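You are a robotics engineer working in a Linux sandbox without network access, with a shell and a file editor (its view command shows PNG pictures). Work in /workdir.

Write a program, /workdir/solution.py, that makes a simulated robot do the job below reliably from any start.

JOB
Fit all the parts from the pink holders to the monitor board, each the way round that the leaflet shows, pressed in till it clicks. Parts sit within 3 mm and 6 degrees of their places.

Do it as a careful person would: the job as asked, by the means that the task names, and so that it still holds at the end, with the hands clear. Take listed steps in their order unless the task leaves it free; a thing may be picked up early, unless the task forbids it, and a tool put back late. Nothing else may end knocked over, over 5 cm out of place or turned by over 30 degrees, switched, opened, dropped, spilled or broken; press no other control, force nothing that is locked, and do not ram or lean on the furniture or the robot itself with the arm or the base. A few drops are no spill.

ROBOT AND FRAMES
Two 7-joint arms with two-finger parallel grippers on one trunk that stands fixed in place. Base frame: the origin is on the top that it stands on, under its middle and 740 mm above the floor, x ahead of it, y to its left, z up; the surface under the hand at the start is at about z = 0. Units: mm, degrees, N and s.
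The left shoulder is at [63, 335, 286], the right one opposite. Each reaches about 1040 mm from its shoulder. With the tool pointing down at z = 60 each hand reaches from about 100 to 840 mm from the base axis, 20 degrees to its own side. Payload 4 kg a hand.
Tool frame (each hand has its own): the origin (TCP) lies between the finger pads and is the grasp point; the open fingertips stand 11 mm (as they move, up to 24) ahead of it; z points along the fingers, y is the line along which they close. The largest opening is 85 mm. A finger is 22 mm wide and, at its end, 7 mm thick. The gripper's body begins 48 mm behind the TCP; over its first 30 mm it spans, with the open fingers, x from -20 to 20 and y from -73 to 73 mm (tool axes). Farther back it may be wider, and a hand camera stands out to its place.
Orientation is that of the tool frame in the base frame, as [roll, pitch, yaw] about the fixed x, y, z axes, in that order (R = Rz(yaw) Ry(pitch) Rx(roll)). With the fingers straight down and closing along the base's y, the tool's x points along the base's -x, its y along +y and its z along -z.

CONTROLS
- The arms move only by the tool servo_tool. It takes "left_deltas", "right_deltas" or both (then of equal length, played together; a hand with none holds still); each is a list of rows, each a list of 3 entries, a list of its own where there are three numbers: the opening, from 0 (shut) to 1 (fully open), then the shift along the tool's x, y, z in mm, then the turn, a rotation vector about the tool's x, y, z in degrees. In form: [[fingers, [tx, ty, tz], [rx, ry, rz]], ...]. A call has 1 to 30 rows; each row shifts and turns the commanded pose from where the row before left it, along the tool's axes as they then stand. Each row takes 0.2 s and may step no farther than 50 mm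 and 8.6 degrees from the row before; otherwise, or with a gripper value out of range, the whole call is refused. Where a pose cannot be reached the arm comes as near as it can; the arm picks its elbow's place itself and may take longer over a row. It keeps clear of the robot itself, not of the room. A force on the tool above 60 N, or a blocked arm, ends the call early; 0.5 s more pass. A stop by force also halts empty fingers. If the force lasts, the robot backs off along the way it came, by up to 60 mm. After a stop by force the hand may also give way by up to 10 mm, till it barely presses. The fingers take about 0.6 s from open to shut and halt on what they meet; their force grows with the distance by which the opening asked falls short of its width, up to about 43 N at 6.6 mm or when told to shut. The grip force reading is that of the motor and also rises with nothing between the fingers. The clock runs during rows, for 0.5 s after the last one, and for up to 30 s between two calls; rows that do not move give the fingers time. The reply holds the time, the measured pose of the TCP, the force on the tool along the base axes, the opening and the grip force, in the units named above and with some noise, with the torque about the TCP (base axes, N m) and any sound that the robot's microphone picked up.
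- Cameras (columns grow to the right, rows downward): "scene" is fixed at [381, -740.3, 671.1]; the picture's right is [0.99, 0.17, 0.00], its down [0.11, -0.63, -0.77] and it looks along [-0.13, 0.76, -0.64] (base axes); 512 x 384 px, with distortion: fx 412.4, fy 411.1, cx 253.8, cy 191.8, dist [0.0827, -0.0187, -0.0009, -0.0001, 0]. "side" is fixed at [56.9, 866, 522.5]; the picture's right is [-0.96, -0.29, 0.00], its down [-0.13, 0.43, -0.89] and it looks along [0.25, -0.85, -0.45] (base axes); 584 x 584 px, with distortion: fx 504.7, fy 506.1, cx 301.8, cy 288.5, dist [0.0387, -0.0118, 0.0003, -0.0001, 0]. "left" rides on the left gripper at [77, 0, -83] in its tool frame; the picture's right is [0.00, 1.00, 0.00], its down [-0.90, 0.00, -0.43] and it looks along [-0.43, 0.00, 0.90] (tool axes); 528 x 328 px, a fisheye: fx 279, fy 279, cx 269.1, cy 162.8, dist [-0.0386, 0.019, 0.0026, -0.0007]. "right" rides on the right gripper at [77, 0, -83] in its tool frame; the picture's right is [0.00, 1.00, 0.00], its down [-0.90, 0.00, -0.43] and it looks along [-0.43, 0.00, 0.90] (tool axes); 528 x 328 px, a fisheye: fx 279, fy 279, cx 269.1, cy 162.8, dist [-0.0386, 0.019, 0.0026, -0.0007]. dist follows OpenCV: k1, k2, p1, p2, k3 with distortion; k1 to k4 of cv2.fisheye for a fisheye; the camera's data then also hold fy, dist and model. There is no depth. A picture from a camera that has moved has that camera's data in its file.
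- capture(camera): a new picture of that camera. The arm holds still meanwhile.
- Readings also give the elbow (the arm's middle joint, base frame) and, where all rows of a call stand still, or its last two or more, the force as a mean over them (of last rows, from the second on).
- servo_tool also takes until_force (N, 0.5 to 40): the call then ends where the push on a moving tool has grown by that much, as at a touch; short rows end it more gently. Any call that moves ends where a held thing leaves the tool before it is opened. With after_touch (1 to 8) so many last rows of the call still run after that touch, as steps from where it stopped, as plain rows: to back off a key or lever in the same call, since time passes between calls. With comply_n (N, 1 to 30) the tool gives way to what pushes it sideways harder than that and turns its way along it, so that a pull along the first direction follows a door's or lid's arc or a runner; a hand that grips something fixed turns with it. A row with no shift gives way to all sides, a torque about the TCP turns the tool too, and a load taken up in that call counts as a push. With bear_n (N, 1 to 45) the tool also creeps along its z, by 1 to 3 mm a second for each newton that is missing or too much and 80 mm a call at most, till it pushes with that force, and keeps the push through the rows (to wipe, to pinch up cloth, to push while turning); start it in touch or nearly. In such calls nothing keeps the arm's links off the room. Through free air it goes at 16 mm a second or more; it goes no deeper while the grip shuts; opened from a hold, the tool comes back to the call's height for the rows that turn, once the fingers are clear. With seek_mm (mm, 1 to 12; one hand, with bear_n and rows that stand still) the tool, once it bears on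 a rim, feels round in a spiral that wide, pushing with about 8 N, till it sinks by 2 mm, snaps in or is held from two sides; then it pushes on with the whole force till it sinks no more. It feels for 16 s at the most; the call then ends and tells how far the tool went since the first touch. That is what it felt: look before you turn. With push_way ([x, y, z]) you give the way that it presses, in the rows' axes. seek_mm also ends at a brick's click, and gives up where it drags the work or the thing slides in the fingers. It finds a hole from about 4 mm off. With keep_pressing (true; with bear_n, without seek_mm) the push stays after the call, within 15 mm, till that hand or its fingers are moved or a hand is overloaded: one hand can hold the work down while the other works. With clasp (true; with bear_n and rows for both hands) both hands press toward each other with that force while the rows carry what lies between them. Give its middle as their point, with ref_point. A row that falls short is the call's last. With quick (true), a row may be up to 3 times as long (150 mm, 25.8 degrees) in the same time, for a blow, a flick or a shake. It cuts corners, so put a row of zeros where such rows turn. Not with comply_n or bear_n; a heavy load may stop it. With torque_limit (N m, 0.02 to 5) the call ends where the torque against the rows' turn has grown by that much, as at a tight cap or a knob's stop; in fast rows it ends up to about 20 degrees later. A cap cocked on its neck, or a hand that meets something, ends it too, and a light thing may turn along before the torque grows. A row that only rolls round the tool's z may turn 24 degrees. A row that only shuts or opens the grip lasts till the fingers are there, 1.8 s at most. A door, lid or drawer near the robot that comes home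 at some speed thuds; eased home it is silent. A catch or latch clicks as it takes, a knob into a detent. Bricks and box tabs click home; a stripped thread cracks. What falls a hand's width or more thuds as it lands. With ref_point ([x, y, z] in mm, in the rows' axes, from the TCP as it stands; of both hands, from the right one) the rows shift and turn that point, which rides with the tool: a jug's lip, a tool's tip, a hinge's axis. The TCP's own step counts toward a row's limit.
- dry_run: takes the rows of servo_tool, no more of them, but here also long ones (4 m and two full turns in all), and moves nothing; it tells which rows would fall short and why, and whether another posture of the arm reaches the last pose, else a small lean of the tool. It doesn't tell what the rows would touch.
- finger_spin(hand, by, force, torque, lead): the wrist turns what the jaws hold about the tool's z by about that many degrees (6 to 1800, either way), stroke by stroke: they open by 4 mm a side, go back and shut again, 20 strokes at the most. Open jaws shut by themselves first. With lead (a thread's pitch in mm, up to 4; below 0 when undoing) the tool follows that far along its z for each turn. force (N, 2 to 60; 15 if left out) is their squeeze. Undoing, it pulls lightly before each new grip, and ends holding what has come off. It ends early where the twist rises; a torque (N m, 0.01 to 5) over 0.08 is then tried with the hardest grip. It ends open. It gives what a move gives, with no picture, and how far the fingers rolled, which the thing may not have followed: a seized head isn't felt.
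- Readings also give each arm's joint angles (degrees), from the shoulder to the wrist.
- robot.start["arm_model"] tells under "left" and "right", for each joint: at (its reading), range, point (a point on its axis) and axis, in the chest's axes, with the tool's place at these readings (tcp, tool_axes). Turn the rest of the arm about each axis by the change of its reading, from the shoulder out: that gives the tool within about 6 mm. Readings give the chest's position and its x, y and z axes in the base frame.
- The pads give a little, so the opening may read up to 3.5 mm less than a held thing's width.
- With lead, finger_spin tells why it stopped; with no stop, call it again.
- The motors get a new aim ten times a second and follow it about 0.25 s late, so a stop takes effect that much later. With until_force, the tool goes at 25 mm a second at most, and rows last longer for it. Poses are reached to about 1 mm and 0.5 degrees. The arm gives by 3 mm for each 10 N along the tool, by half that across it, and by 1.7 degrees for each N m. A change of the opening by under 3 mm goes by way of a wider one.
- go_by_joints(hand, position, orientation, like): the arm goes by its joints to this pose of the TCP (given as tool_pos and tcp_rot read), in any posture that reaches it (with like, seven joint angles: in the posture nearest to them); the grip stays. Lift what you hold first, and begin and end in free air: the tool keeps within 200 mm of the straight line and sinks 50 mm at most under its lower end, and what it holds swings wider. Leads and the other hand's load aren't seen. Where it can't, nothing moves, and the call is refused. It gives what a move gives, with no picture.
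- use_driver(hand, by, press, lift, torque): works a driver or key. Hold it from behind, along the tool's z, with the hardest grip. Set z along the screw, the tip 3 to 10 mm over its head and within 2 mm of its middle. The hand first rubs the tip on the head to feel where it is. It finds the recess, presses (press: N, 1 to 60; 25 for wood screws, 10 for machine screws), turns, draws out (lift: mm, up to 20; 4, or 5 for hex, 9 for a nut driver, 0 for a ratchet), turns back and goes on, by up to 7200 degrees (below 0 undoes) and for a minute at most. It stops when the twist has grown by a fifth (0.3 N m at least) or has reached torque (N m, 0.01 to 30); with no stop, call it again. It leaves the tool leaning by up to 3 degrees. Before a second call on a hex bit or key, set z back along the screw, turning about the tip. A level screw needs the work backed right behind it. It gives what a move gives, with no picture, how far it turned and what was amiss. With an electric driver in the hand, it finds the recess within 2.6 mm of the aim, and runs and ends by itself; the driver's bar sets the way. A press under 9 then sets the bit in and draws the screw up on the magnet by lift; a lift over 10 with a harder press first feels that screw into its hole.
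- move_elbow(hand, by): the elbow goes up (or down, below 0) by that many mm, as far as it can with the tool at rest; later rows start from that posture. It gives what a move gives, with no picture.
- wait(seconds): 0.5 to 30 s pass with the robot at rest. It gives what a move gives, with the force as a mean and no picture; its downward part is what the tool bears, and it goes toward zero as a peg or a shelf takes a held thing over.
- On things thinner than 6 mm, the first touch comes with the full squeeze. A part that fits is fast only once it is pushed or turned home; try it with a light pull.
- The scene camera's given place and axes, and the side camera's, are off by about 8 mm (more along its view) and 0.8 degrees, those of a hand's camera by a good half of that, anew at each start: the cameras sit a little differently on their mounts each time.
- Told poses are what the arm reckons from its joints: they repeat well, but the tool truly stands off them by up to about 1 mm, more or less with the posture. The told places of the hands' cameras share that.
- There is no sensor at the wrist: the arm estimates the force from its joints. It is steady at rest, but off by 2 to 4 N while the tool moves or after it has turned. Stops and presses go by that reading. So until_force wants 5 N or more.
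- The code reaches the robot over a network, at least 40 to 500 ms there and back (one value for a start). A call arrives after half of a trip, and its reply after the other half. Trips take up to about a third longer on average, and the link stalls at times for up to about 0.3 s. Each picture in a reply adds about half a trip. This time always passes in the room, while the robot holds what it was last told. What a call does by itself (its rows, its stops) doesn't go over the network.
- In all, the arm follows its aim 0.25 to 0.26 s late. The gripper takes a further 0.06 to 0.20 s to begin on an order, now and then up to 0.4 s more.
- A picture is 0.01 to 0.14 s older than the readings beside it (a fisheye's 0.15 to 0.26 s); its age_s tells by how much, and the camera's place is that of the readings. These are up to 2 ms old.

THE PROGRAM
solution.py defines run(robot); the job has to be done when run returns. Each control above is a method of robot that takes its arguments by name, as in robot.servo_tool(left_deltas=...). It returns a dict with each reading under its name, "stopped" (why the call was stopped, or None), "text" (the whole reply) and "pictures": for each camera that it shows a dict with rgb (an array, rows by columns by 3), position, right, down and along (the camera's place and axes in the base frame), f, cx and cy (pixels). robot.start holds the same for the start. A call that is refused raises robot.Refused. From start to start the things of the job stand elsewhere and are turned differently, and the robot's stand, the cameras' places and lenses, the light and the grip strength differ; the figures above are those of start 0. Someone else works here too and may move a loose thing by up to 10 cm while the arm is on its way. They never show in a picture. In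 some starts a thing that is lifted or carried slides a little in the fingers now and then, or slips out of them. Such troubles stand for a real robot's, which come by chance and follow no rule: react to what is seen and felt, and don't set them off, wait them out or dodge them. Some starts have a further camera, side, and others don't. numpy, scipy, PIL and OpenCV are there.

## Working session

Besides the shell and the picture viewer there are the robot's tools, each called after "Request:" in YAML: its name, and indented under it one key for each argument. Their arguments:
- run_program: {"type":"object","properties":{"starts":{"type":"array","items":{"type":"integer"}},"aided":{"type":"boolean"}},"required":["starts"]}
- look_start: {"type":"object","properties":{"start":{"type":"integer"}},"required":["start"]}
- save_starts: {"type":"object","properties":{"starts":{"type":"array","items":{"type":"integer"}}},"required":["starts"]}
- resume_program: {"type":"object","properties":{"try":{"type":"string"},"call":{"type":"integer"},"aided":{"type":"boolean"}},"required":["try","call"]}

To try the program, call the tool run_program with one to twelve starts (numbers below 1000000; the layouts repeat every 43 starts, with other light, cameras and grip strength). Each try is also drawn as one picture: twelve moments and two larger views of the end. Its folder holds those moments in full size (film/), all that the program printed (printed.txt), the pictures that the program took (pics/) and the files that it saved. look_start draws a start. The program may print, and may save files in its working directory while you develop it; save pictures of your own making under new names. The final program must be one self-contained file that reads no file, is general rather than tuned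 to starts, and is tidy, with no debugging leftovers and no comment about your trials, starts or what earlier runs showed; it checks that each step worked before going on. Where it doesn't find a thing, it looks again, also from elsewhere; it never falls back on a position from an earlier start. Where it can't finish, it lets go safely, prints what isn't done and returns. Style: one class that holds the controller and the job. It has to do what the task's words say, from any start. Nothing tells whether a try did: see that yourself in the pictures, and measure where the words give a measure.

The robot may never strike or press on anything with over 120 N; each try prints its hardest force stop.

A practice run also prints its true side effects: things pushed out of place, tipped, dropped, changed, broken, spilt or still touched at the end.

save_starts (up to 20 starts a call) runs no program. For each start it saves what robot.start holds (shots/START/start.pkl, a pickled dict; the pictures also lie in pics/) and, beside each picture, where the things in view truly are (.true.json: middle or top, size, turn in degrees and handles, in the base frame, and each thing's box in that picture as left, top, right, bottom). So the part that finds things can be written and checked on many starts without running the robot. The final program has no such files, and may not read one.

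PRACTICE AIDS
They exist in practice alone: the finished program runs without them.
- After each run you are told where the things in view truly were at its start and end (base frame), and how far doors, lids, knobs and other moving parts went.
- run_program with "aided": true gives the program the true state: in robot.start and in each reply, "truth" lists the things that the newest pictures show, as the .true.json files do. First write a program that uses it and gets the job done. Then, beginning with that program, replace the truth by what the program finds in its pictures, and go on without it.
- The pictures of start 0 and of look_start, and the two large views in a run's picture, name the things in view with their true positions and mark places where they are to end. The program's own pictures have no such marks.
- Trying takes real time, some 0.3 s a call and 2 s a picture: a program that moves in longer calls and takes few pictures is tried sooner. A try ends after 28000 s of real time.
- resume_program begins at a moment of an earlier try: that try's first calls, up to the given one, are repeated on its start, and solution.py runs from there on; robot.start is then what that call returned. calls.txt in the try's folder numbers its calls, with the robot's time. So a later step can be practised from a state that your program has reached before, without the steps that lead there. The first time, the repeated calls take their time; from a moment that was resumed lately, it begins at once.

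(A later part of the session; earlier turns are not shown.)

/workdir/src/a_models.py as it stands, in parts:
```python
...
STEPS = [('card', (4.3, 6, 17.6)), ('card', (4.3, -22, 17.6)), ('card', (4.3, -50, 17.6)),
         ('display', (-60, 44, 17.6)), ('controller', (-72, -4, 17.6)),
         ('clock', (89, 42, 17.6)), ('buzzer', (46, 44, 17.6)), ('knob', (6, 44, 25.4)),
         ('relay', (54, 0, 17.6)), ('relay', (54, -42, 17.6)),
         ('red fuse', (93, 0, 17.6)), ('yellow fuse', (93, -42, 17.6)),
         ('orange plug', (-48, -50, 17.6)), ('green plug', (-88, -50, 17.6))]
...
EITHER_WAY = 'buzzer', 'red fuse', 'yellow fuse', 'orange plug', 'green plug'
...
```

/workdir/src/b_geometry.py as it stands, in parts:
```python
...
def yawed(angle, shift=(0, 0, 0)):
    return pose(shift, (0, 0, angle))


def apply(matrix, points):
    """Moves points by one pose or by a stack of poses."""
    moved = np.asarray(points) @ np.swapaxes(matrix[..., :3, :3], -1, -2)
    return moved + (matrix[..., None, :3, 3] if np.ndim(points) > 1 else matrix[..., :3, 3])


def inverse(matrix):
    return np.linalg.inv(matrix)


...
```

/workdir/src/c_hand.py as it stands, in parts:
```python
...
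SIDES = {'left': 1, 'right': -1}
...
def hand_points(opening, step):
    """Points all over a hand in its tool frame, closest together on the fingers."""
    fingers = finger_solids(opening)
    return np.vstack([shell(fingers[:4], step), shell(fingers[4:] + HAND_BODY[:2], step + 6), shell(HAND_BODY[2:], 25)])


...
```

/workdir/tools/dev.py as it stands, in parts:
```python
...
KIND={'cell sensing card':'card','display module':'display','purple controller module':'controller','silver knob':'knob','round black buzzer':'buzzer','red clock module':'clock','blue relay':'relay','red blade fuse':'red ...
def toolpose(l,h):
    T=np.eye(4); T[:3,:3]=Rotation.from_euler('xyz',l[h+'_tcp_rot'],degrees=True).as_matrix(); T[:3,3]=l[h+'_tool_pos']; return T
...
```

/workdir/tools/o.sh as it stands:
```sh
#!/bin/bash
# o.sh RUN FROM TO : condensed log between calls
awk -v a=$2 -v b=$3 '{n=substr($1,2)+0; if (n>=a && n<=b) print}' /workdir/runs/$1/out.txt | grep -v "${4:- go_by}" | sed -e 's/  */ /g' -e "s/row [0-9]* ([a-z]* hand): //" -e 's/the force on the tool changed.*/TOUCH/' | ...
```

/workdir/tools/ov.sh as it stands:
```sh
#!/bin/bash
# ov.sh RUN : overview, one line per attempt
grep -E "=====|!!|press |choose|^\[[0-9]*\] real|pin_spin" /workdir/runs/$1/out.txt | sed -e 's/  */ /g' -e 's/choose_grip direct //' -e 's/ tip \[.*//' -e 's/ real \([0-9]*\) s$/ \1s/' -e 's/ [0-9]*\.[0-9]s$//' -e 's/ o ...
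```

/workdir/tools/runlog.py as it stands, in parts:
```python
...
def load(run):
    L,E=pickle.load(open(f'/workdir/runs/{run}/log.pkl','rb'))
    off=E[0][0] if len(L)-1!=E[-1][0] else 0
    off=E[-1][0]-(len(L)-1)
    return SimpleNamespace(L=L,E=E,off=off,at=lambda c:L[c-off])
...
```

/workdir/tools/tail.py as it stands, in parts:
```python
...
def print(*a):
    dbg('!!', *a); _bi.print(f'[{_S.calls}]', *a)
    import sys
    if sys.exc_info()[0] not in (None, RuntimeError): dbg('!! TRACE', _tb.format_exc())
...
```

```bash
cd /workdir && tools/ov.sh 022_start22 | sed -n '8,20p'; tools/ov.sh 022_start29 | sed -n '6,40p'
```

```text
[264] 6 buzzer 503s | T left cost 1.2 w 22 lean 0.0 tilts 0 0 | pin_spin 159.0 | press T off [ 0.6 -0.8 0.5]
[310] 7 knob 582s | !! knob: it is not where it was
[321] 7 knob 596s | T left cost 1.1 w 20 lean 0.0 tilts 17 0 | press T off [ 0.2 -0.3 0.3]
[384] 8 relay 717s | T right cost 6.9 w 22 lean 52.5 tilts 53 52 | !! relay: the hand has no room to put it there
[407] 8 relay 755s | T right cost 3.8 w 23 lean -30.0 tilts 60 30 | press T off [ 0. -0.1 -1. ]
[454] 9 relay 842s | T left cost 0.7 w 15 lean 0.0 tilts 0 0 | press T off [ 0.3 0. -0.2]
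[489] 10 red fuse 924s | choose_grip NONE | !! red fuse: the fingers cannot get at it
[503] 10 red fuse 943s | choose_grip NONE | !! red fuse: the fingers cannot get at it
[512] 10 red fuse 956s | choose_grip NONE | !! red fuse: the fingers cannot get at it
[521] 10 red fuse 969s | choose_grip NONE | !! red fuse: the fingers cannot get at it
[530] 10 red fuse 986s | choose_grip NONE | !! red fuse: the fingers cannot get at it
[539] 10 red fuse 1003s | choose_grip NONE | !! red fuse: the fingers cannot get at it
[548] 10 red fuse 1021s | choose_grip NONE | !! red fuse: the fingers cannot get at it
[191] 4 controller 384s | !! controller: the arm finds no way
[232] 4 controller 404s | T right cost 1.3 w 52 lean 0.0 tilts 0 0 | press T off [-1.6 0.4 0.2]
[265] 5 clock 461s | F right cost 5.6 w 34 lean -45.0 tilts 16 16 | !! clock: it slipped out of the fingers
[284] 5 clock 488s | T right cost 3.8 w 34 lean -30.0 tilts 1 30 | press T off [ 1.5 -1.5 -0.8]
[316] 6 buzzer 547s | T left cost 4.3 w 22 lean -30.0 tilts 60 30 | pin_spin 100.0 | press T off [-0.1 -0. 0.9]
[365] 7 knob 644s | T left cost 1.0 w 20 lean 0.0 tilts 0 0 | press T off [ 0.2 -0.2 0.7]
[397] 8 relay 695s | T left cost 3.8 w 23 lean -30.0 tilts 60 30 | press T off [-0. -0.7 -0.1]
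[438] 9 relay 757s | T left cost 0.7 w 15 lean 0.0 tilts 0 0 | press T off [ 0.7 -0.2 -0.8]
[471] 10 red fuse 817s | T left cost 7.4 w 18 lean -30.0 tilts 60 30 | press T off [-1.2 -0.1 0.2]
[512] 11 yellow fuse 895s | T right cost 8.6 w 18 lean -30.0 tilts 60 30 | !! yellow fuse: it slipped out of the fingers
[541] 11 yellow fuse 938s | F left cost 3.4 w 18 lean 90.0 tilts 27 0 | !! yellow fuse: the fingers missed it
[562] 11 yellow fuse 977s | F left cost 3.6 w 18 lean -97.5 tilts 20 8
[587] 11 yellow fuse 1042s | T left cost 8.0 w 18 lean -37.5 tilts 53 38 | press T off [-0.2 -0. 0.5]
[622] 12 orange plug 1122s | T right cost 0.8 w 12 lean 0.0 tilts 0 0 | press T off [ 0.1 -0.3 -0.9]
[657] 13 green plug 1201s | T left cost 6.5 w 23 lean -52.5 tilts 38 53 | !! green plug: the hand has no room to put it there
[678] 13 green plug 1228s | T right cost 6.6 w 23 lean -52.5 tilts 38 53 | !! green plug: it has slid too far between the fingers
[707] 13 green plug 1273s | F right cost 1.6 w 23 lean 97.5 tilts 13 10
[736] 13 green plug 1336s | T right cost 4.5 w 23 lean -37.5 tilts 53 38 | press T off [ 1.3 -0.2 0.9]
[771] review
[785] 13 green plug 1451s
[846] review | !! All parts are fitted. | real 1557 s {'go_by_joints': [235, 491.9], 'wait': [159, 104.6], 'capture': [159, 141.0], 'servo_tool': [284, 574.7]}
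```

```bash
cd /workdir && tools/o.sh 022_start29 191 232 XXX | cut -c1-230 | head -48
```

```text
[191] servo l t 444.8 [397.5, 64.4, 84.0] F [1.1, -1.3, -2.3] op 49.7 0.1 [0.83, -1.37, -1.99] 
[191] ===== 4 controller real 384 s
[192] servo l t 447.3 [397.1, 64.5, 89.2] F [0.5, -0.5, -3.3] op 49.7 0.0 [0.35, -0.62, -3.26] 
[193] go_by l t 451.0 [179.5, 600.2, 320.0] F [1.5, -2.3, -3.3] op 49.7 0.0 [ 4 -7 65 107 7 76 -122]
[194] servo r t 453.3 [180.0, -600.2, 320.1] F [2.1, 0.0, -0.5] op 84.7 0.0 [2.42, -0.16, -0.53] 
[195] go_by r t 456.5 [525.5, -271.0, 322.2] F [2.6, 0.6, -2.9] op 84.7 0.0 [ 43 20 36 85 5 72 -137]
[196] go_by r t 459.6 [231.2, 256.1, 94.9] F [0.8, 1.7, -2.3] op 84.7 0.0 [ 74 52 2 65 -1 63 -151]
[199] go_by r t 463.0 [169.5, 246.2, 109.9] F [1.7, 2.3, -2.4] op 84.7 0.0 [ 80 48 2 71 -2 61 -157]
[200] REFUSED go_by_joints it found no way there; nothing moved [107.51507478056747, 231.03728799656687, 94.66978852554045] [85.17620240524559, 46.0435283662153, 0.0, 77.47470370165871, 0.0, 56.481767
[201] go_by r t 464.2 [139.6, 238.2, 102.8] F [2.6, 2.3, -1.1] op 84.7 0.0 [ 83 46 2 75 -2 59 -159]
[202] REFUSED go_by_joints it found no way there; nothing moved [107.51507478056747, 231.03728799656687, 94.66978852554045] [85.17620240524559, 46.0435283662153, 0.0, 77.47470370165871, 0.0, 56.481767
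[203] go_by r t 465.4 [125.2, 233.2, 98.6] F [0.6, 2.9, -0.5] op 84.7 0.0 [ 85 46 2 77 -2 57 -161]
[204] REFUSED go_by_joints it found no way there; nothing moved [107.51507478056747, 231.03728799656687, 94.66978852554045] [85.17620240524559, 46.0435283662153, 0.0, 77.47470370165871, 0.0, 56.481767
[205] REFUSED go_by_joints it found no way there; nothing moved [107.51507478056747, 231.03728799656687, 164.66978852554047] [85.17620240524559, 41.29938070485764, 0.0, 72.6581679658637, 0.0, 66.04245
[206] REFUSED go_by_joints it found no way there; nothing moved [116.75964816971229, 231.86110670088564, 131.30416354368248] [84.93810120262279, 43.59969035242882, 1.2, 74.82908398293185, -0.85, 61.57
[207] go_by r t 467.1 [122.5, 231.8, 115.3] F [2.0, 1.7, -3.1] op 84.7 0.1 [ 85 44 2 76 -2 59 -161]
[208] REFUSED go_by_joints it found no way there; nothing moved [116.75964816971229, 231.86110670088564, 131.30416354368248] [84.93810120262279, 43.59969035242882, 1.2, 74.82908398293185, -0.85, 61.57
[209] go_by r t 470.3 [300.2, -130.1, 145.2] F [0.2, 2.7, -0.1] op 84.7 0.1 [ 42 15 3 125 -1 41 -128]
[210] REFUSED go_by_joints it found no way there; nothing moved [107.51507478056747, 231.03728799656687, 94.66978852554045] [85.17620240524559, 46.0435283662153, 0.0, 77.47470370165871, 0.0, 56.481767
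[211] go_by r t 472.5 [268.7, 65.5, 131.2] F [1.0, 1.8, -1.6] op 84.7 0.0 [ 64 30 3 102 -2 48 -144]
[212] REFUSED go_by_joints it found no way there; nothing moved [107.51507478056747, 231.03728799656687, 94.66978852554045] [85.17620240524559, 46.0435283662153, 0.0, 77.47470370165871, 0.0, 56.481767
[213] go_by r t 474.0 [203.5, 157.0, 115.2] F [2.1, 2.0, -1.0] op 84.7 0.1 [ 75 38 2 90 -2 52 -153]
[214] REFUSED go_by_joints it found no way there; nothing moved [107.51507478056747, 231.03728799656687, 94.66978852554045] [85.17620240524559, 46.0435283662153, 0.0, 77.47470370165871, 0.0, 56.481767
[215] go_by r t 475.3 [183.6, 175.8, 125.6] F [1.7, 0.0, -0.1] op 84.7 0.1 [ 78 39 3 86 -2 55 -155]
[216] REFUSED go_by_joints it found no way there; nothing moved [107.51507478056747, 231.03728799656687, 94.66978852554045] [85.17620240524559, 46.0435283662153, 0.0, 77.47470370165871, 0.0, 56.481767
[217] go_by r t 476.5 [148.5, 204.1, 110.4] F [2.3, 2.0, -1.8] op 84.7 0.1 [ 82 42 3 82 -2 56 -158]
[218] REFUSED go_by_joints it found no way there; nothing moved [107.51507478056747, 231.03728799656687, 94.66978852554045] [85.17620240524559, 46.0435283662153, 0.0, 77.47470370165871, 0.0, 56.481767
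[219] go_by r t 477.7 [129.2, 217.3, 102.9] F [2.8, 0.4, -1.3] op 84.7 0.0 [ 84 44 3 80 -2 56 -160]
[220] REFUSED go_by_joints it found no way there; nothing moved [107.51507478056747, 231.03728799656687, 94.66978852554045] [85.17620240524559, 46.0435283662153, 0.0, 77.47470370165871, 0.0, 56.481767
[221] go_by r t 480.7 [300.7, -129.9, 145.1] F [2.1, 2.3, -1.8] op 84.7 0.0 [ 40 15 1 124 0 41 -129]
[222] REFUSED go_by_joints it found no way there; nothing moved [107.51507478056747, 231.03728799656687, 94.66978852554045] [85.17620240524559, 46.0435283662153, 0.0, 77.47470370165871, 0.0, 56.481767
[223] go_by r t 482.9 [268.9, 66.1, 130.7] F [3.0, 2.7, -1.0] op 84.7 0.0 [ 63 30 1 101 0 48 -146]
[224] REFUSED go_by_joints it found no way there; nothing moved [107.51507478056747, 231.03728799656687, 94.66978852554045] [85.17620240524559, 46.0435283662153, 0.0, 77.47470370165871, 0.0, 56.481767
[225] go_by r t 484.5 [203.7, 156.7, 114.8] F [3.5, 2.1, -1.9] op 84.7 0.1 [ 74 38 1 90 0 52 -154]
[226] REFUSED go_by_joints it found no way there; nothing moved [107.51507478056747, 231.03728799656687, 94.66978852554045] [85.17620240524559, 46.0435283662153, 0.0, 77.47470370165871, 0.0, 56.481767
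[227] go_by r t 485.8 [184.1, 175.8, 125.0] F [0.6, -0.2, -1.2] op 84.7 0.0 [ 77 39 1 86 0 55 -156]
[228] REFUSED go_by_joints it found no way there; nothing moved [107.51507478056747, 231.03728799656687, 94.66978852554045] [85.17620240524559, 46.0435283662153, 0.0, 77.47470370165871, 0.0, 56.481767
[229] go_by r t 487.2 [148.3, 205.2, 109.7] F [3.0, 1.3, 0.0] op 84.7 0.1 [ 81 42 1 82 -1 56 -159]
[230] REFUSED go_by_joints it found no way there; nothing moved [107.51507478056747, 231.03728799656687, 94.66978852554045] [85.17620240524559, 46.0435283662153, 0.0, 77.47470370165871, 0.0, 56.481767
[231] go_by r t 488.3 [129.7, 217.8, 101.7] F [3.3, 1.6, -0.8] op 84.7 0.0 [ 83 44 1 80 -1 56 -161]
[232] REFUSED go_by_joints it found no way there; nothing moved [107.51507478056747, 231.03728799656687, 94.66978852554045] [85.17620240524559, 46.0435283662153, 0.0, 77.47470370165871, 0.0, 56.481767
[232] !! controller: the arm finds no way
[232] ===== 4 controller real 404 s
```

```bash
cd /workdir && tools/o.sh 022_start29 660 708 | grep -v "^.[0-9]*. track [^g]" | cut -c1-190; tools/o.sh 022_start29 762 786 | grep -E "green|press|bear|seated" | cut -c1-190
```

```text
[668] fit_part green plug q 1.38 e 0.68 [ 402.7 -154.7 11.1] yaw 47.6 tilt 91 | err [0.7 0.3 0.1] yaw -132.0 tilt 90 1.1s
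[668] choose_grip direct True left cost 6.5 w 23 lean -52.5 tilts 38 53 open 31.0 tip [-0. -4.1 10.8] to [305.1 93.5 17.6] 0.5s
[670] servo l t 1420.4 [179.8, 599.9, 319.8] F [-0.5, 5.0, 2.1] op 30.8 0.0 [-0.59, 4.89, 2.02] 
[674] track green plug q 1.24 e 0.53 [ 403.4 -156. 11.1] yaw 47.8 tilt 91 | err [ 1.4 -1. 0.1] yaw -132.0 tilt 90 moved [-0.5 0. -1.4] [-0. -0.2 -0. ] 0.1s
[675] servo l {'until_force': 7} t 1430.3 [393.1, -145.6, 64.4] F [-0.9, -1.3, -0.6] op 30.8 0.1 
[676] servo l {'until_force': 7} t 1432.6 [392.7, -146.1, 34.3] F [0.6, 0.1, -0.7] op 30.8 0.0 
[677] servo l t 1434.5 [392.6, -146.0, 34.1] F [0.5, -0.3, -0.8] op 23.1 16.3 [0.54, -0.29, -0.82] 
[678] servo l t 1437.1 [392.4, -146.5, 96.7] F [-1.3, 0.3, -2.0] op 23.1 17.0 [-0.76, -0.21, -2.7] 
[678] !! green plug: the hand has no room to put it there
[678] ===== 13 green plug real 1228 s
[680] servo l {'until_force': 7} t 1441.3 [392.1, -145.4, 42.3] F [1.1, 0.9, 1.0] op 23.1 16.4 
[681] servo l {'until_force': 5} t 1444.2 [392.0, -145.3, 33.8] F [-0.3, -0.4, 1.9] op 23.1 16.8 
[682] servo l t 1446.2 [391.9, -145.1, 33.1] F [0.2, -0.1, -0.3] op 37.4 0.1 [0.31, -0.39, 0.18] 
[683] servo l t 1448.7 [391.6, -145.2, 92.0] F [0.1, -0.4, -0.7] op 37.4 0.0 [-0.05, -0.34, -0.81] 
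[684] servo l t 1451.7 [391.6, -145.1, 91.9] F [-0.1, -0.4, -0.6] op 85.0 0.1 [-0.15, -0.45, -0.36] 
[693] fit_part green plug q 1.40 e 0.71 [ 402.5 -154.6 11.1] yaw 48.0 tilt 91 | err [ 0.5 -0.6 0.1] yaw -132.0 tilt 90 1.0s
[693] spot_part green plug q 1.40 e 0.71 [ 402.5 -154.6 11.1] yaw 48.0 tilt 91 | err [ 0.5 -0.6 0.1] yaw -132.0 tilt 90 1.3s
[693] choose_grip direct True right cost 6.6 w 23 lean -52.5 tilts 38 53 open 31.0 tip [-0. -4.1 10.8] to [305.1 93.5 17.6] 0.4s
[696] servo r t 1476.8 [180.5, -600.0, 319.9] F [-0.3, 1.3, -0.6] op 31.5 0.0 [-0.31, 1.36, -0.51] 
[699] track green plug q 1.30 e 0.58 [ 401.7 -153.8 11.1] yaw 48.0 tilt 91 | err [-0.3 0.2 0.1] yaw -132.0 tilt 90 moved [ 0. -0. 1.1] [-0. 0.1 0. ] 0.1s
[700] servo r {'until_force': 7} t 1490.8 [390.7, -144.4, 64.3] F [0.5, -1.1, 0.7] op 31.5 0.0 
[701] servo r {'until_force': 7} t 1492.9 [390.5, -143.9, 34.5] F [0.9, 1.6, 0.2] op 31.5 0.1 
[702] servo r t 1494.8 [390.4, -143.8, 34.5] F [0.3, 1.8, -0.1] op 23.1 15.7 [0.54, 1.59, -0.08] 
[703] servo r t 1497.4 [390.2, -143.9, 97.0] F [0.3, -0.7, -1.3] op 23.1 16.0 [0.6, -0.72, -1.42] 
[707] track green plug q 1.18 e 0.58 [307.3 94.1 88.5] yaw -88.0 tilt 10 | err [ 1.3 1.1 -0.5] yaw 89.0 tilt 0 moved [-0.7 2. -2.3] [-10.4 0.5 2.5] 0.1s
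[707] refit_board [355.3 6. 0.2] [-0.02, 0.25, -0.03] 0.1s
[707] !! green plug: it has slid too far between the fingers
[707] ===== 13 green plug real 1273 s
[764] track green plug q 0.41 e 0.43 [304.5 93.3 40.1] yaw 89.5 tilt 0 | err [ 1.5 -0.7 0.1] yaw -90.0 tilt 7 moved [-0.2 0.7 -0.1] [ 0.2 0. -0.2] 0.1s
[765] seated [324.8 93.3 49.9] off [-0.1 0.4 9.3] [-0.2 0.1 -0.1]
[767] servo r {'bear_n': 9, 'push_way': [0.63, 0.0, 0.78]} t 1661.7 [325.9, 93.2, 54.9] F [1.8, -1.7, 7.8] op 23.1 28.4 [1.58, -0.83, 7.31] 
[768] servo r {'bear_n': 11, 'push_way': [0.63, 0.01, 0.78], 'seek_mm': 3} t 1673.5 [325.9, 93.0, 51.0] F [-0.2, -0.3, 2.5] op 23.1 28.2 [0.75, -0.96, 9.45] [0.2, 0.0, -3.8] HEARD snap it sa
[769] servo r {'bear_n': 11, 'push_way': [0.64, 0.01, 0.77]} t 1675.8 [326.1, 93.1, 50.8] F [-1.2, -2.7, 11.5] op 23.1 28.3 [-0.86, -2.59, 10.19] 
[769] press True off [ 1.3 -0.2 0.9] 35.8s
[785] track green plug q 0.65 e 0.55 [304.7 94.2 29.4] yaw 90.1 tilt 7 | err [-0.3 1.2 -0.6] yaw -90.0 tilt 5 moved [ 0.9 -0. 0.5] [ 6.7 -2.3 0.2] 0.3s
[785] ===== 13 green plug real 1451 s
```

```bash
cd /workdir && cat > tools/fin.py <<'E'
"""fin.py RUN...: last true state of every part against its seat (board frame)"""
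from runlog import *
ZC={'card':36,'display':27.2,'controller':26.6,'clock':26,'buzzer':28.5,'knob':34,'relay':34,'red fuse':27.5,'yellow fuse':27.5,'orange plug':28.7,'green plug':28.7}
for run in sys.argv[1:]:
    R=load(run); S=SimpleNamespace(**R.E[-1][1]); best={}; B=None
    for c in range(R.off+1,R.off+len(R.L)):
        n,k,r=R.at(c)
        if n!='capture': continue
        for t in r.get('truth') or []:
            if t['name']=='monitor main board': B=yawed(t['yaw'],(*t['centre'][:2],0))
        for t in r.get('truth') or []:
            if t['name'] in KIND and B is not None:
                p=apply(inverse(B),np.array(t['centre'],float))
                for i,(kind,seat) in enumerate(STEPS):
                    if kind==KIND[t['name']] and math.dist(p[:2],seat[:2])<10: best[i]=(p[0]-seat[0],p[1]-seat[1],p[2]-ZC[kind],t['tilt'],0 if kind=='knob' else (t['yaw']-math.degrees(math.atan2(B[1,0],B[0,0]))+90*(2-(kind in EITHER_WAY)))%(180*(2-(kind in EITHER_WAY)))-90*(2-(kind in EITHER_WAY)))
    print(run,len(best),'| '+' | '.join(f"{STEPS[i][0]} {np.round(b,1).tolist()}" for i,b in sorted(best.items()) if max(abs(b[0]),abs(b[1]))>1.7 or abs(b[2])>1.2 or b[3]>2 or abs(b[4])>2.5))
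E
tools/py tools/fin.py 020_start0 020_start11 022_start5 022_start22 022_start26 022_start29; tools/o.sh 022_start29 826 847 | grep -v "^.[0-9]*. track [^g]" | cut -c1-170 | tail -12
```

```text
020_start0 13 | controller [0.0, 1.0, 1.4, 1.0, 0.0]
020_start11 14 | display [-0.2, 0.1, 1.8, 0.0, 0.0]
022_start5 14 | 
022_start22 10 | buzzer [0.0, -1.0, 0.5, 3.0, 0.0]
022_start26 14 | buzzer [1.0, 3.0, 0.5, 0.0, -32.0]
022_start29 14 | green plug [-0.0, 0.0, 0.3, 3.0, -0.0]
[827] refit_board [354.6 5.1 0.6] [0.24, 0.1, -0.09] 0.2s
[827] fit_part green plug q 0.71 e 0.65 [305.4 93.3 29.7] yaw 90.2 tilt 6 | err [ 0.4 0.3 -0.3] yaw -90.0 tilt 5 0.9s
[830] servo l t 1812.8 [180.6, 600.0, 319.8] F [2.7, -2.0, -1.5] op 0.0 23.9 [2.88, -2.17, -1.49] 
[832] servo l {'until_force': 7} t 1817.5 [304.6, 93.5, 76.2] F [0.1, -0.4, -0.9] op 0.0 23.0 
[833] servo l {'until_force': 6} t 1820.9 [304.9, 93.6, 65.9] F [-0.1, -0.4, 1.8] op 0.0 23.1 TOUCH
[834] servo l {'bear_n': 10, 'push_way': [0.0, -0.0, 1.0]} t 1823.3 [304.3, 93.7, 65.1] F [-2.1, 0.9, 10.0] op 0.0 23.3 [-1.8, 0.8, 9.05] 
[835] servo l t 1825.0 [305.3, 93.5, 87.7] F [0.0, 0.7, -1.5] op 0.0 23.3 [0.18, 0.68, -1.48] 
[836] servo l t 1827.1 [305.1, 93.5, 90.8] F [0.4, 0.3, -0.8] op 0.0 23.4 [0.13, 0.2, -0.77] 
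[837] servo l t 1829.6 [305.5, 93.6, 91.3] F [-0.2, -0.8, 0.5] op 85.0 0.1 [0.26, -0.62, 0.05] 
[846] refit_board [355. 4.7 0.2] [0.02, 0.15, 0.05] 0.2s
[846] fit_part green plug q 0.74 e 0.64 [305.7 92.8 28.9] yaw -89.9 tilt 0 | err [ 0.7 -0.2 -0.1] yaw -90.0 tilt 3 0.9s
[846] ===== review
```

```bash
cd /workdir && cat > x/col.py <<'E'
from runlog import *
rows=[]
for run in ['017_start0','017_start30','020_start0','020_start11','022_start5','022_start22','022_start26','022_start29']:
    R=load(run); op={h:85 for h in SIDES}
    for c in range(R.off+1,R.off+len(R.L)):
        nm,k,r=R.at(c)
        if isinstance(r,dict) and 'left_opening' in r: op={h:r[h+'_opening'] for h in SIDES}
        if nm=='go_by_joints':
            h=k['hand']; T=np.eye(4); T[:3,:3]=Rotation.from_euler('xyz',k['orientation'],degrees=True).as_matrix(); T[:3,3]=k['position']
        elif nm=='servo_tool':
            h='left' if 'left_deltas' in k else 'right'; T=toolpose(r,h)
        else: continue
        P=hand_points(round(op[h]),12); W=apply(T,P)
        for name,xy,top in (('own',(60,332*SIDES[h]),400),('other',(60,-332*SIDES[h]),400),('pole',(-15,0),900),('foot',(0,0),100)):
            m=W[:,2]<top
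            if m.any():
                d=np.linalg.norm(W[m,:2]-xy,axis=1); rows.append((name,round(d.min()),isinstance(r,str),run[4:],c,nm[:2],P[m][d.argmin()].round().tolist(),round(W[m][d.argmin()][2])))
for name in ('own','other','pole','foot'):
    print(name)
    seen=set()
    for x in sorted(r for r in rows if r[0]==name):
        if (x[1],x[2]) not in seen and len(seen)<6: print('  ',x[1:]); seen.add((x[1],x[2]))
E
tools/py x/col.py; python3 -c "
import json,glob
for f in sorted(glob.glob('/workdir/shots/22/pics/*.true.json'))[:1]: print(f,open(f).read()[:700])"; cat tools/truths.py | head -30
```

```text
own
   (62, False, 'start26', 577, 'go', [106.0, -18.0, -75.0], 216)
   (63, False, 'start26', 582, 'se', [106.0, -18.0, -75.0], 149)
   (74, False, 'start11', 581, 'se', [-20.0, -71.0, -31.0], 94)
   (75, False, 'start11', 578, 'go', [-20.0, -71.0, -31.0], 129)
   (77, False, 'start22', 339, 'go', [0.0, 72.0, -47.0], 332)
   (78, False, 'start0', 210, 'go', [-18.0, 72.0, -47.0], 299)
other
   (61, False, 'start0', 580, 'go', [85.0, -47.0, -155.0], 243)
   (63, False, 'start26', 246, 'go', [106.0, -18.0, -119.0], 213)
   (64, False, 'start22', 571, 'go', [106.0, 18.0, -119.0], 207)
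   (64, True, 'start29', 200, 'go', [-45.0, 24.0, -135.0], 230)
   (65, False, 'start29', 203, 'go', [-45.0, 47.0, -155.0], 253)
   (66, False, 'start0', 575, 'go', [85.0, -47.0, -155.0], 243)
pole
   (57, False, 'start26', 671, 'go', [106.0, 0.0, -119.0], 216)
   (58, False, 'start5', 347, 'go', [85.0, 47.0, -155.0], 258)
   (59, False, 'start11', 206, 'se', [106.0, 0.0, -119.0], 213)
   (60, False, 'start11', 203, 'go', [106.0, 0.0, -119.0], 214)
   (65, False, 'start26', 171, 'go', [85.0, -47.0, -155.0], 250)
   (66, False, 'start29', 705, 'go', [21.0, -42.0, -310.0], 278)
foot
   (78, False, 'start11', 719, 'se', [-20.0, -71.0, -30.0], 94)
   (81, False, 'start0', 562, 'se', [106.0, -18.0, -75.0], 99)
   (82, False, 'start0', 563, 'se', [106.0, -18.0, -75.0], 99)
   (88, False, 'start11', 712, 'go', [8.0, -56.0, 5.0], 96)
   (89, False, 'start0', 408, 'go', [-8.0, 56.0, 5.0], 96)
   (92, False, 'start26', 682, 'se', [-38.0, -8.0, -63.0], 97)
/workdir/shots/22/pics/000_left.true.json {"time_s": 0.0, "things": [{"name": "cell sensing card", "centre": [336.0, 316.0, 26.0], "size": [34.0, 8.0, 37.0], "yaw": -92.0, "tilt": 0, "foot_top_z": [7.0, 44.0], "box": [115, -68, 159, -44]}, {"name": "cell sensing card", "centre": [445.0, -217.0, 26.0], "size": [34.0, 8.0, 37.0], "yaw": 90.0, "tilt": 0, "foot_top_z": [7.0, 44.0]}, {"name": "cell sensing card", "centre": [383.0, -217.0, 26.0], "size": [34.0, 8.0, 37.0], "yaw": -90.0, "tilt": 0, "foot_top_z": [7.0, 44.0]}, {"name": "purple controller module", "centre": [206.0, 402.0, 9.0], "size": [52.0, 28.0, 18.0], "yaw": 82.0, "tilt": 0, "foot_top_z": [0.0, 18.0], "box": [190, -148, 237, -130]}, {"name": "display module", "centre": [
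import json,glob,collections
def truth(s):
    th={}
    for f in glob.glob(f'/workdir/shots/{s}/pics/*.true.json'):
        for t in json.load(open(f))['things']:
            th[(t['name'],tuple(t.get('centre',t.get('top',[]))))]=t
    return [t for k,t in sorted(th.items())]
```

```bash
cd /workdir && cat > tools/slips.sh <<'E'
#!/bin/bash
for r in "$@"; do for c in $(grep -E "slipped|missed" /workdir/runs/$r/out.txt | grep -oE "^\[[0-9]+" | tr -d '['); do echo "-- $r $c"; /workdir/tools/o.sh $r $((c-3)) $c XXX | grep -E "servo|go_by|!!" | sed -e 's/ t [0-9.]* / /' -e 's/\[[-0-9., ]*\] *$//' -e 's/; the comm.*//' | cut -c1-140; done; done
E
chmod +x tools/slips.sh; tools/slips.sh 020_start0 020_start11 022_start29
```

```text
-- 020_start0 181
[178] servo l {'until_force': 7} [543.8, 356.8, 56.6] F [-2.4, -1.9, 0.8] op 50.3 0.0 
[179] servo l {'until_force': 7} [543.4, 358.2, 24.6] F [0.7, 0.6, -3.6] op 50.3 0.0 
[180] servo l [543.4, 358.2, 24.6] F [1.4, 0.5, -2.7] op 32.5 0.0 
[181] servo l [543.4, 358.3, 24.6] F [1.0, 2.4, -3.1] op 50.3 0.1 
[181] !! display: the fingers missed it
-- 020_start0 631
[628] servo r {'until_force': 5} [473.1, 97.9, 26.0] F [-0.4, -0.3, 1.0] op 26.9 0.1 TOUCH
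[629] servo r [473.4, 98.0, 26.4] F [0.9, -0.4, 0.9] op 18.4 16.8 
[630] servo r [473.2, 98.2, 93.6] F [0.1, 0.6, -2.8] op 18.4 17.2 
[631] go_by r [364.6, -119.4, 136.2] F [2.1, 2.3, 0.0] op 13.9 0.1 HEARD thud ght hand): the held thing left the tool
[631] !! yellow fuse: it slipped out of the fingers
-- 020_start0 748
[745] servo r {'until_force': 7} [482.3, -214.0, 38.5] F [0.8, 2.0, 1.9] op 27.2 0.1 
[746] servo r [482.4, -214.0, 38.6] F [0.4, 2.0, 1.4] op 12.4 17.3 
[747] servo r [482.9, -214.9, 101.4] F [0.0, 1.4, 1.5] op 12.4 16.9 
[748] go_by r [425.9, -5.4, 100.6] F [0.5, 0.9, -0.7] op 9.2 0.1 ght hand): the held thing left the tool
[748] !! green plug: it slipped out of the fingers
-- 020_start11 355
[352] servo l {'until_force': 7} [375.7, 345.3, 23.7] F [0.6, 0.8, 0.3] op 36.9 0.0 
[353] servo l [375.7, 345.2, 23.7] F [0.4, 1.1, 0.1] op 22.9 9.3 
[354] servo l [375.5, 345.3, 91.6] F [-0.2, -0.7, 0.2] op 22.9 9.6 
[355] go_by l [356.6, 107.3, 117.7] F [0.1, -0.1, 0.0] op 19.2 0.1 ft hand): the held thing left the tool
[355] !! buzzer: it slipped out of the fingers
-- 020_start11 374
[371] servo l {'until_force': 7} [438.9, 54.6, 31.3] F [0.5, -0.1, 0.1] op 31.6 0.1 
[372] servo l [438.9, 54.6, 31.4] F [0.7, 0.1, 0.3] op 22.9 9.4 
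[373] servo l [439.0, 54.3, 98.8] F [0.1, -0.8, 1.0] op 22.9 9.0 
[374] go_by l [454.3, -14.3, 115.7] F [0.3, -0.1, -0.5] op 18.9 0.0 ft hand): the held thing left the tool
[374] !! buzzer: it slipped out of the fingers
-- 020_start11 491
[488] servo r {'until_force': 7} [331.4, -127.5, 29.1] F [0.1, -1.7, 1.1] op 37.2 0.1 
[489] servo r [331.4, -127.4, 29.2] F [0.4, -1.8, 1.2] op 22.9 10.2 
[490] servo r [331.0, -127.6, 96.0] F [-0.3, -1.7, -1.0] op 22.9 10.6 
[491] go_by r [348.2, -352.4, 95.9] F [2.2, 0.0, -0.8] op 18.9 0.0 ght hand): the held thing left the tool
[491] !! relay: it slipped out of the fingers
-- 022_start29 284
[281] servo r {'until_force': 7} [321.1, -385.2, 60.0] F [0.9, -0.3, 1.0] op 38.5 0.1 
[282] servo r {'until_force': 7} [321.5, -385.1, 29.6] F [-0.3, -0.8, 1.5] op 38.5 0.0 
[283] servo r [321.5, -385.1, 29.5] F [-0.1, -1.2, 1.2] op 33.9 16.5 
[284] servo r [322.0, -384.9, 97.6] F [2.1, 0.0, 0.0] op 29.7 0.0 [1.46, 0.08, 0.51] the held thing left the tool
[284] !! clock: it slipped out of the fingers
-- 022_start29 541
[538] go_by r [335.0, -88.5, 100.1] F [-0.8, -2.2, -0.5] op 19.2 17.0 
[541] servo r {'until_force': 7} [330.7, -87.7, 67.1] F [1.9, 0.5, 1.7] op 12.9 0.0 the held thing left the tool
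[541] !! yellow fuse: it slipped out of the fingers
-- 022_start29 562
[559] servo l {'until_force': 7} [292.0, -90.5, 74.1] F [-1.0, -0.3, 2.2] op 26.9 0.0 
[560] servo l {'until_force': 7} [292.7, -91.3, 44.4] F [-1.3, 0.9, -0.3] op 26.9 0.0 
[561] servo l [291.7, -92.6, 46.7] F [-0.6, 0.5, -0.9] op 13.3 0.1 [-1.3, 0.89, 0.54] the held thing left the tool
[562] servo l [291.8, -92.5, 46.6] F [-0.1, 0.6, -1.6] op 27.6 0.1 
[562] !! yellow fuse: the fingers missed it
```

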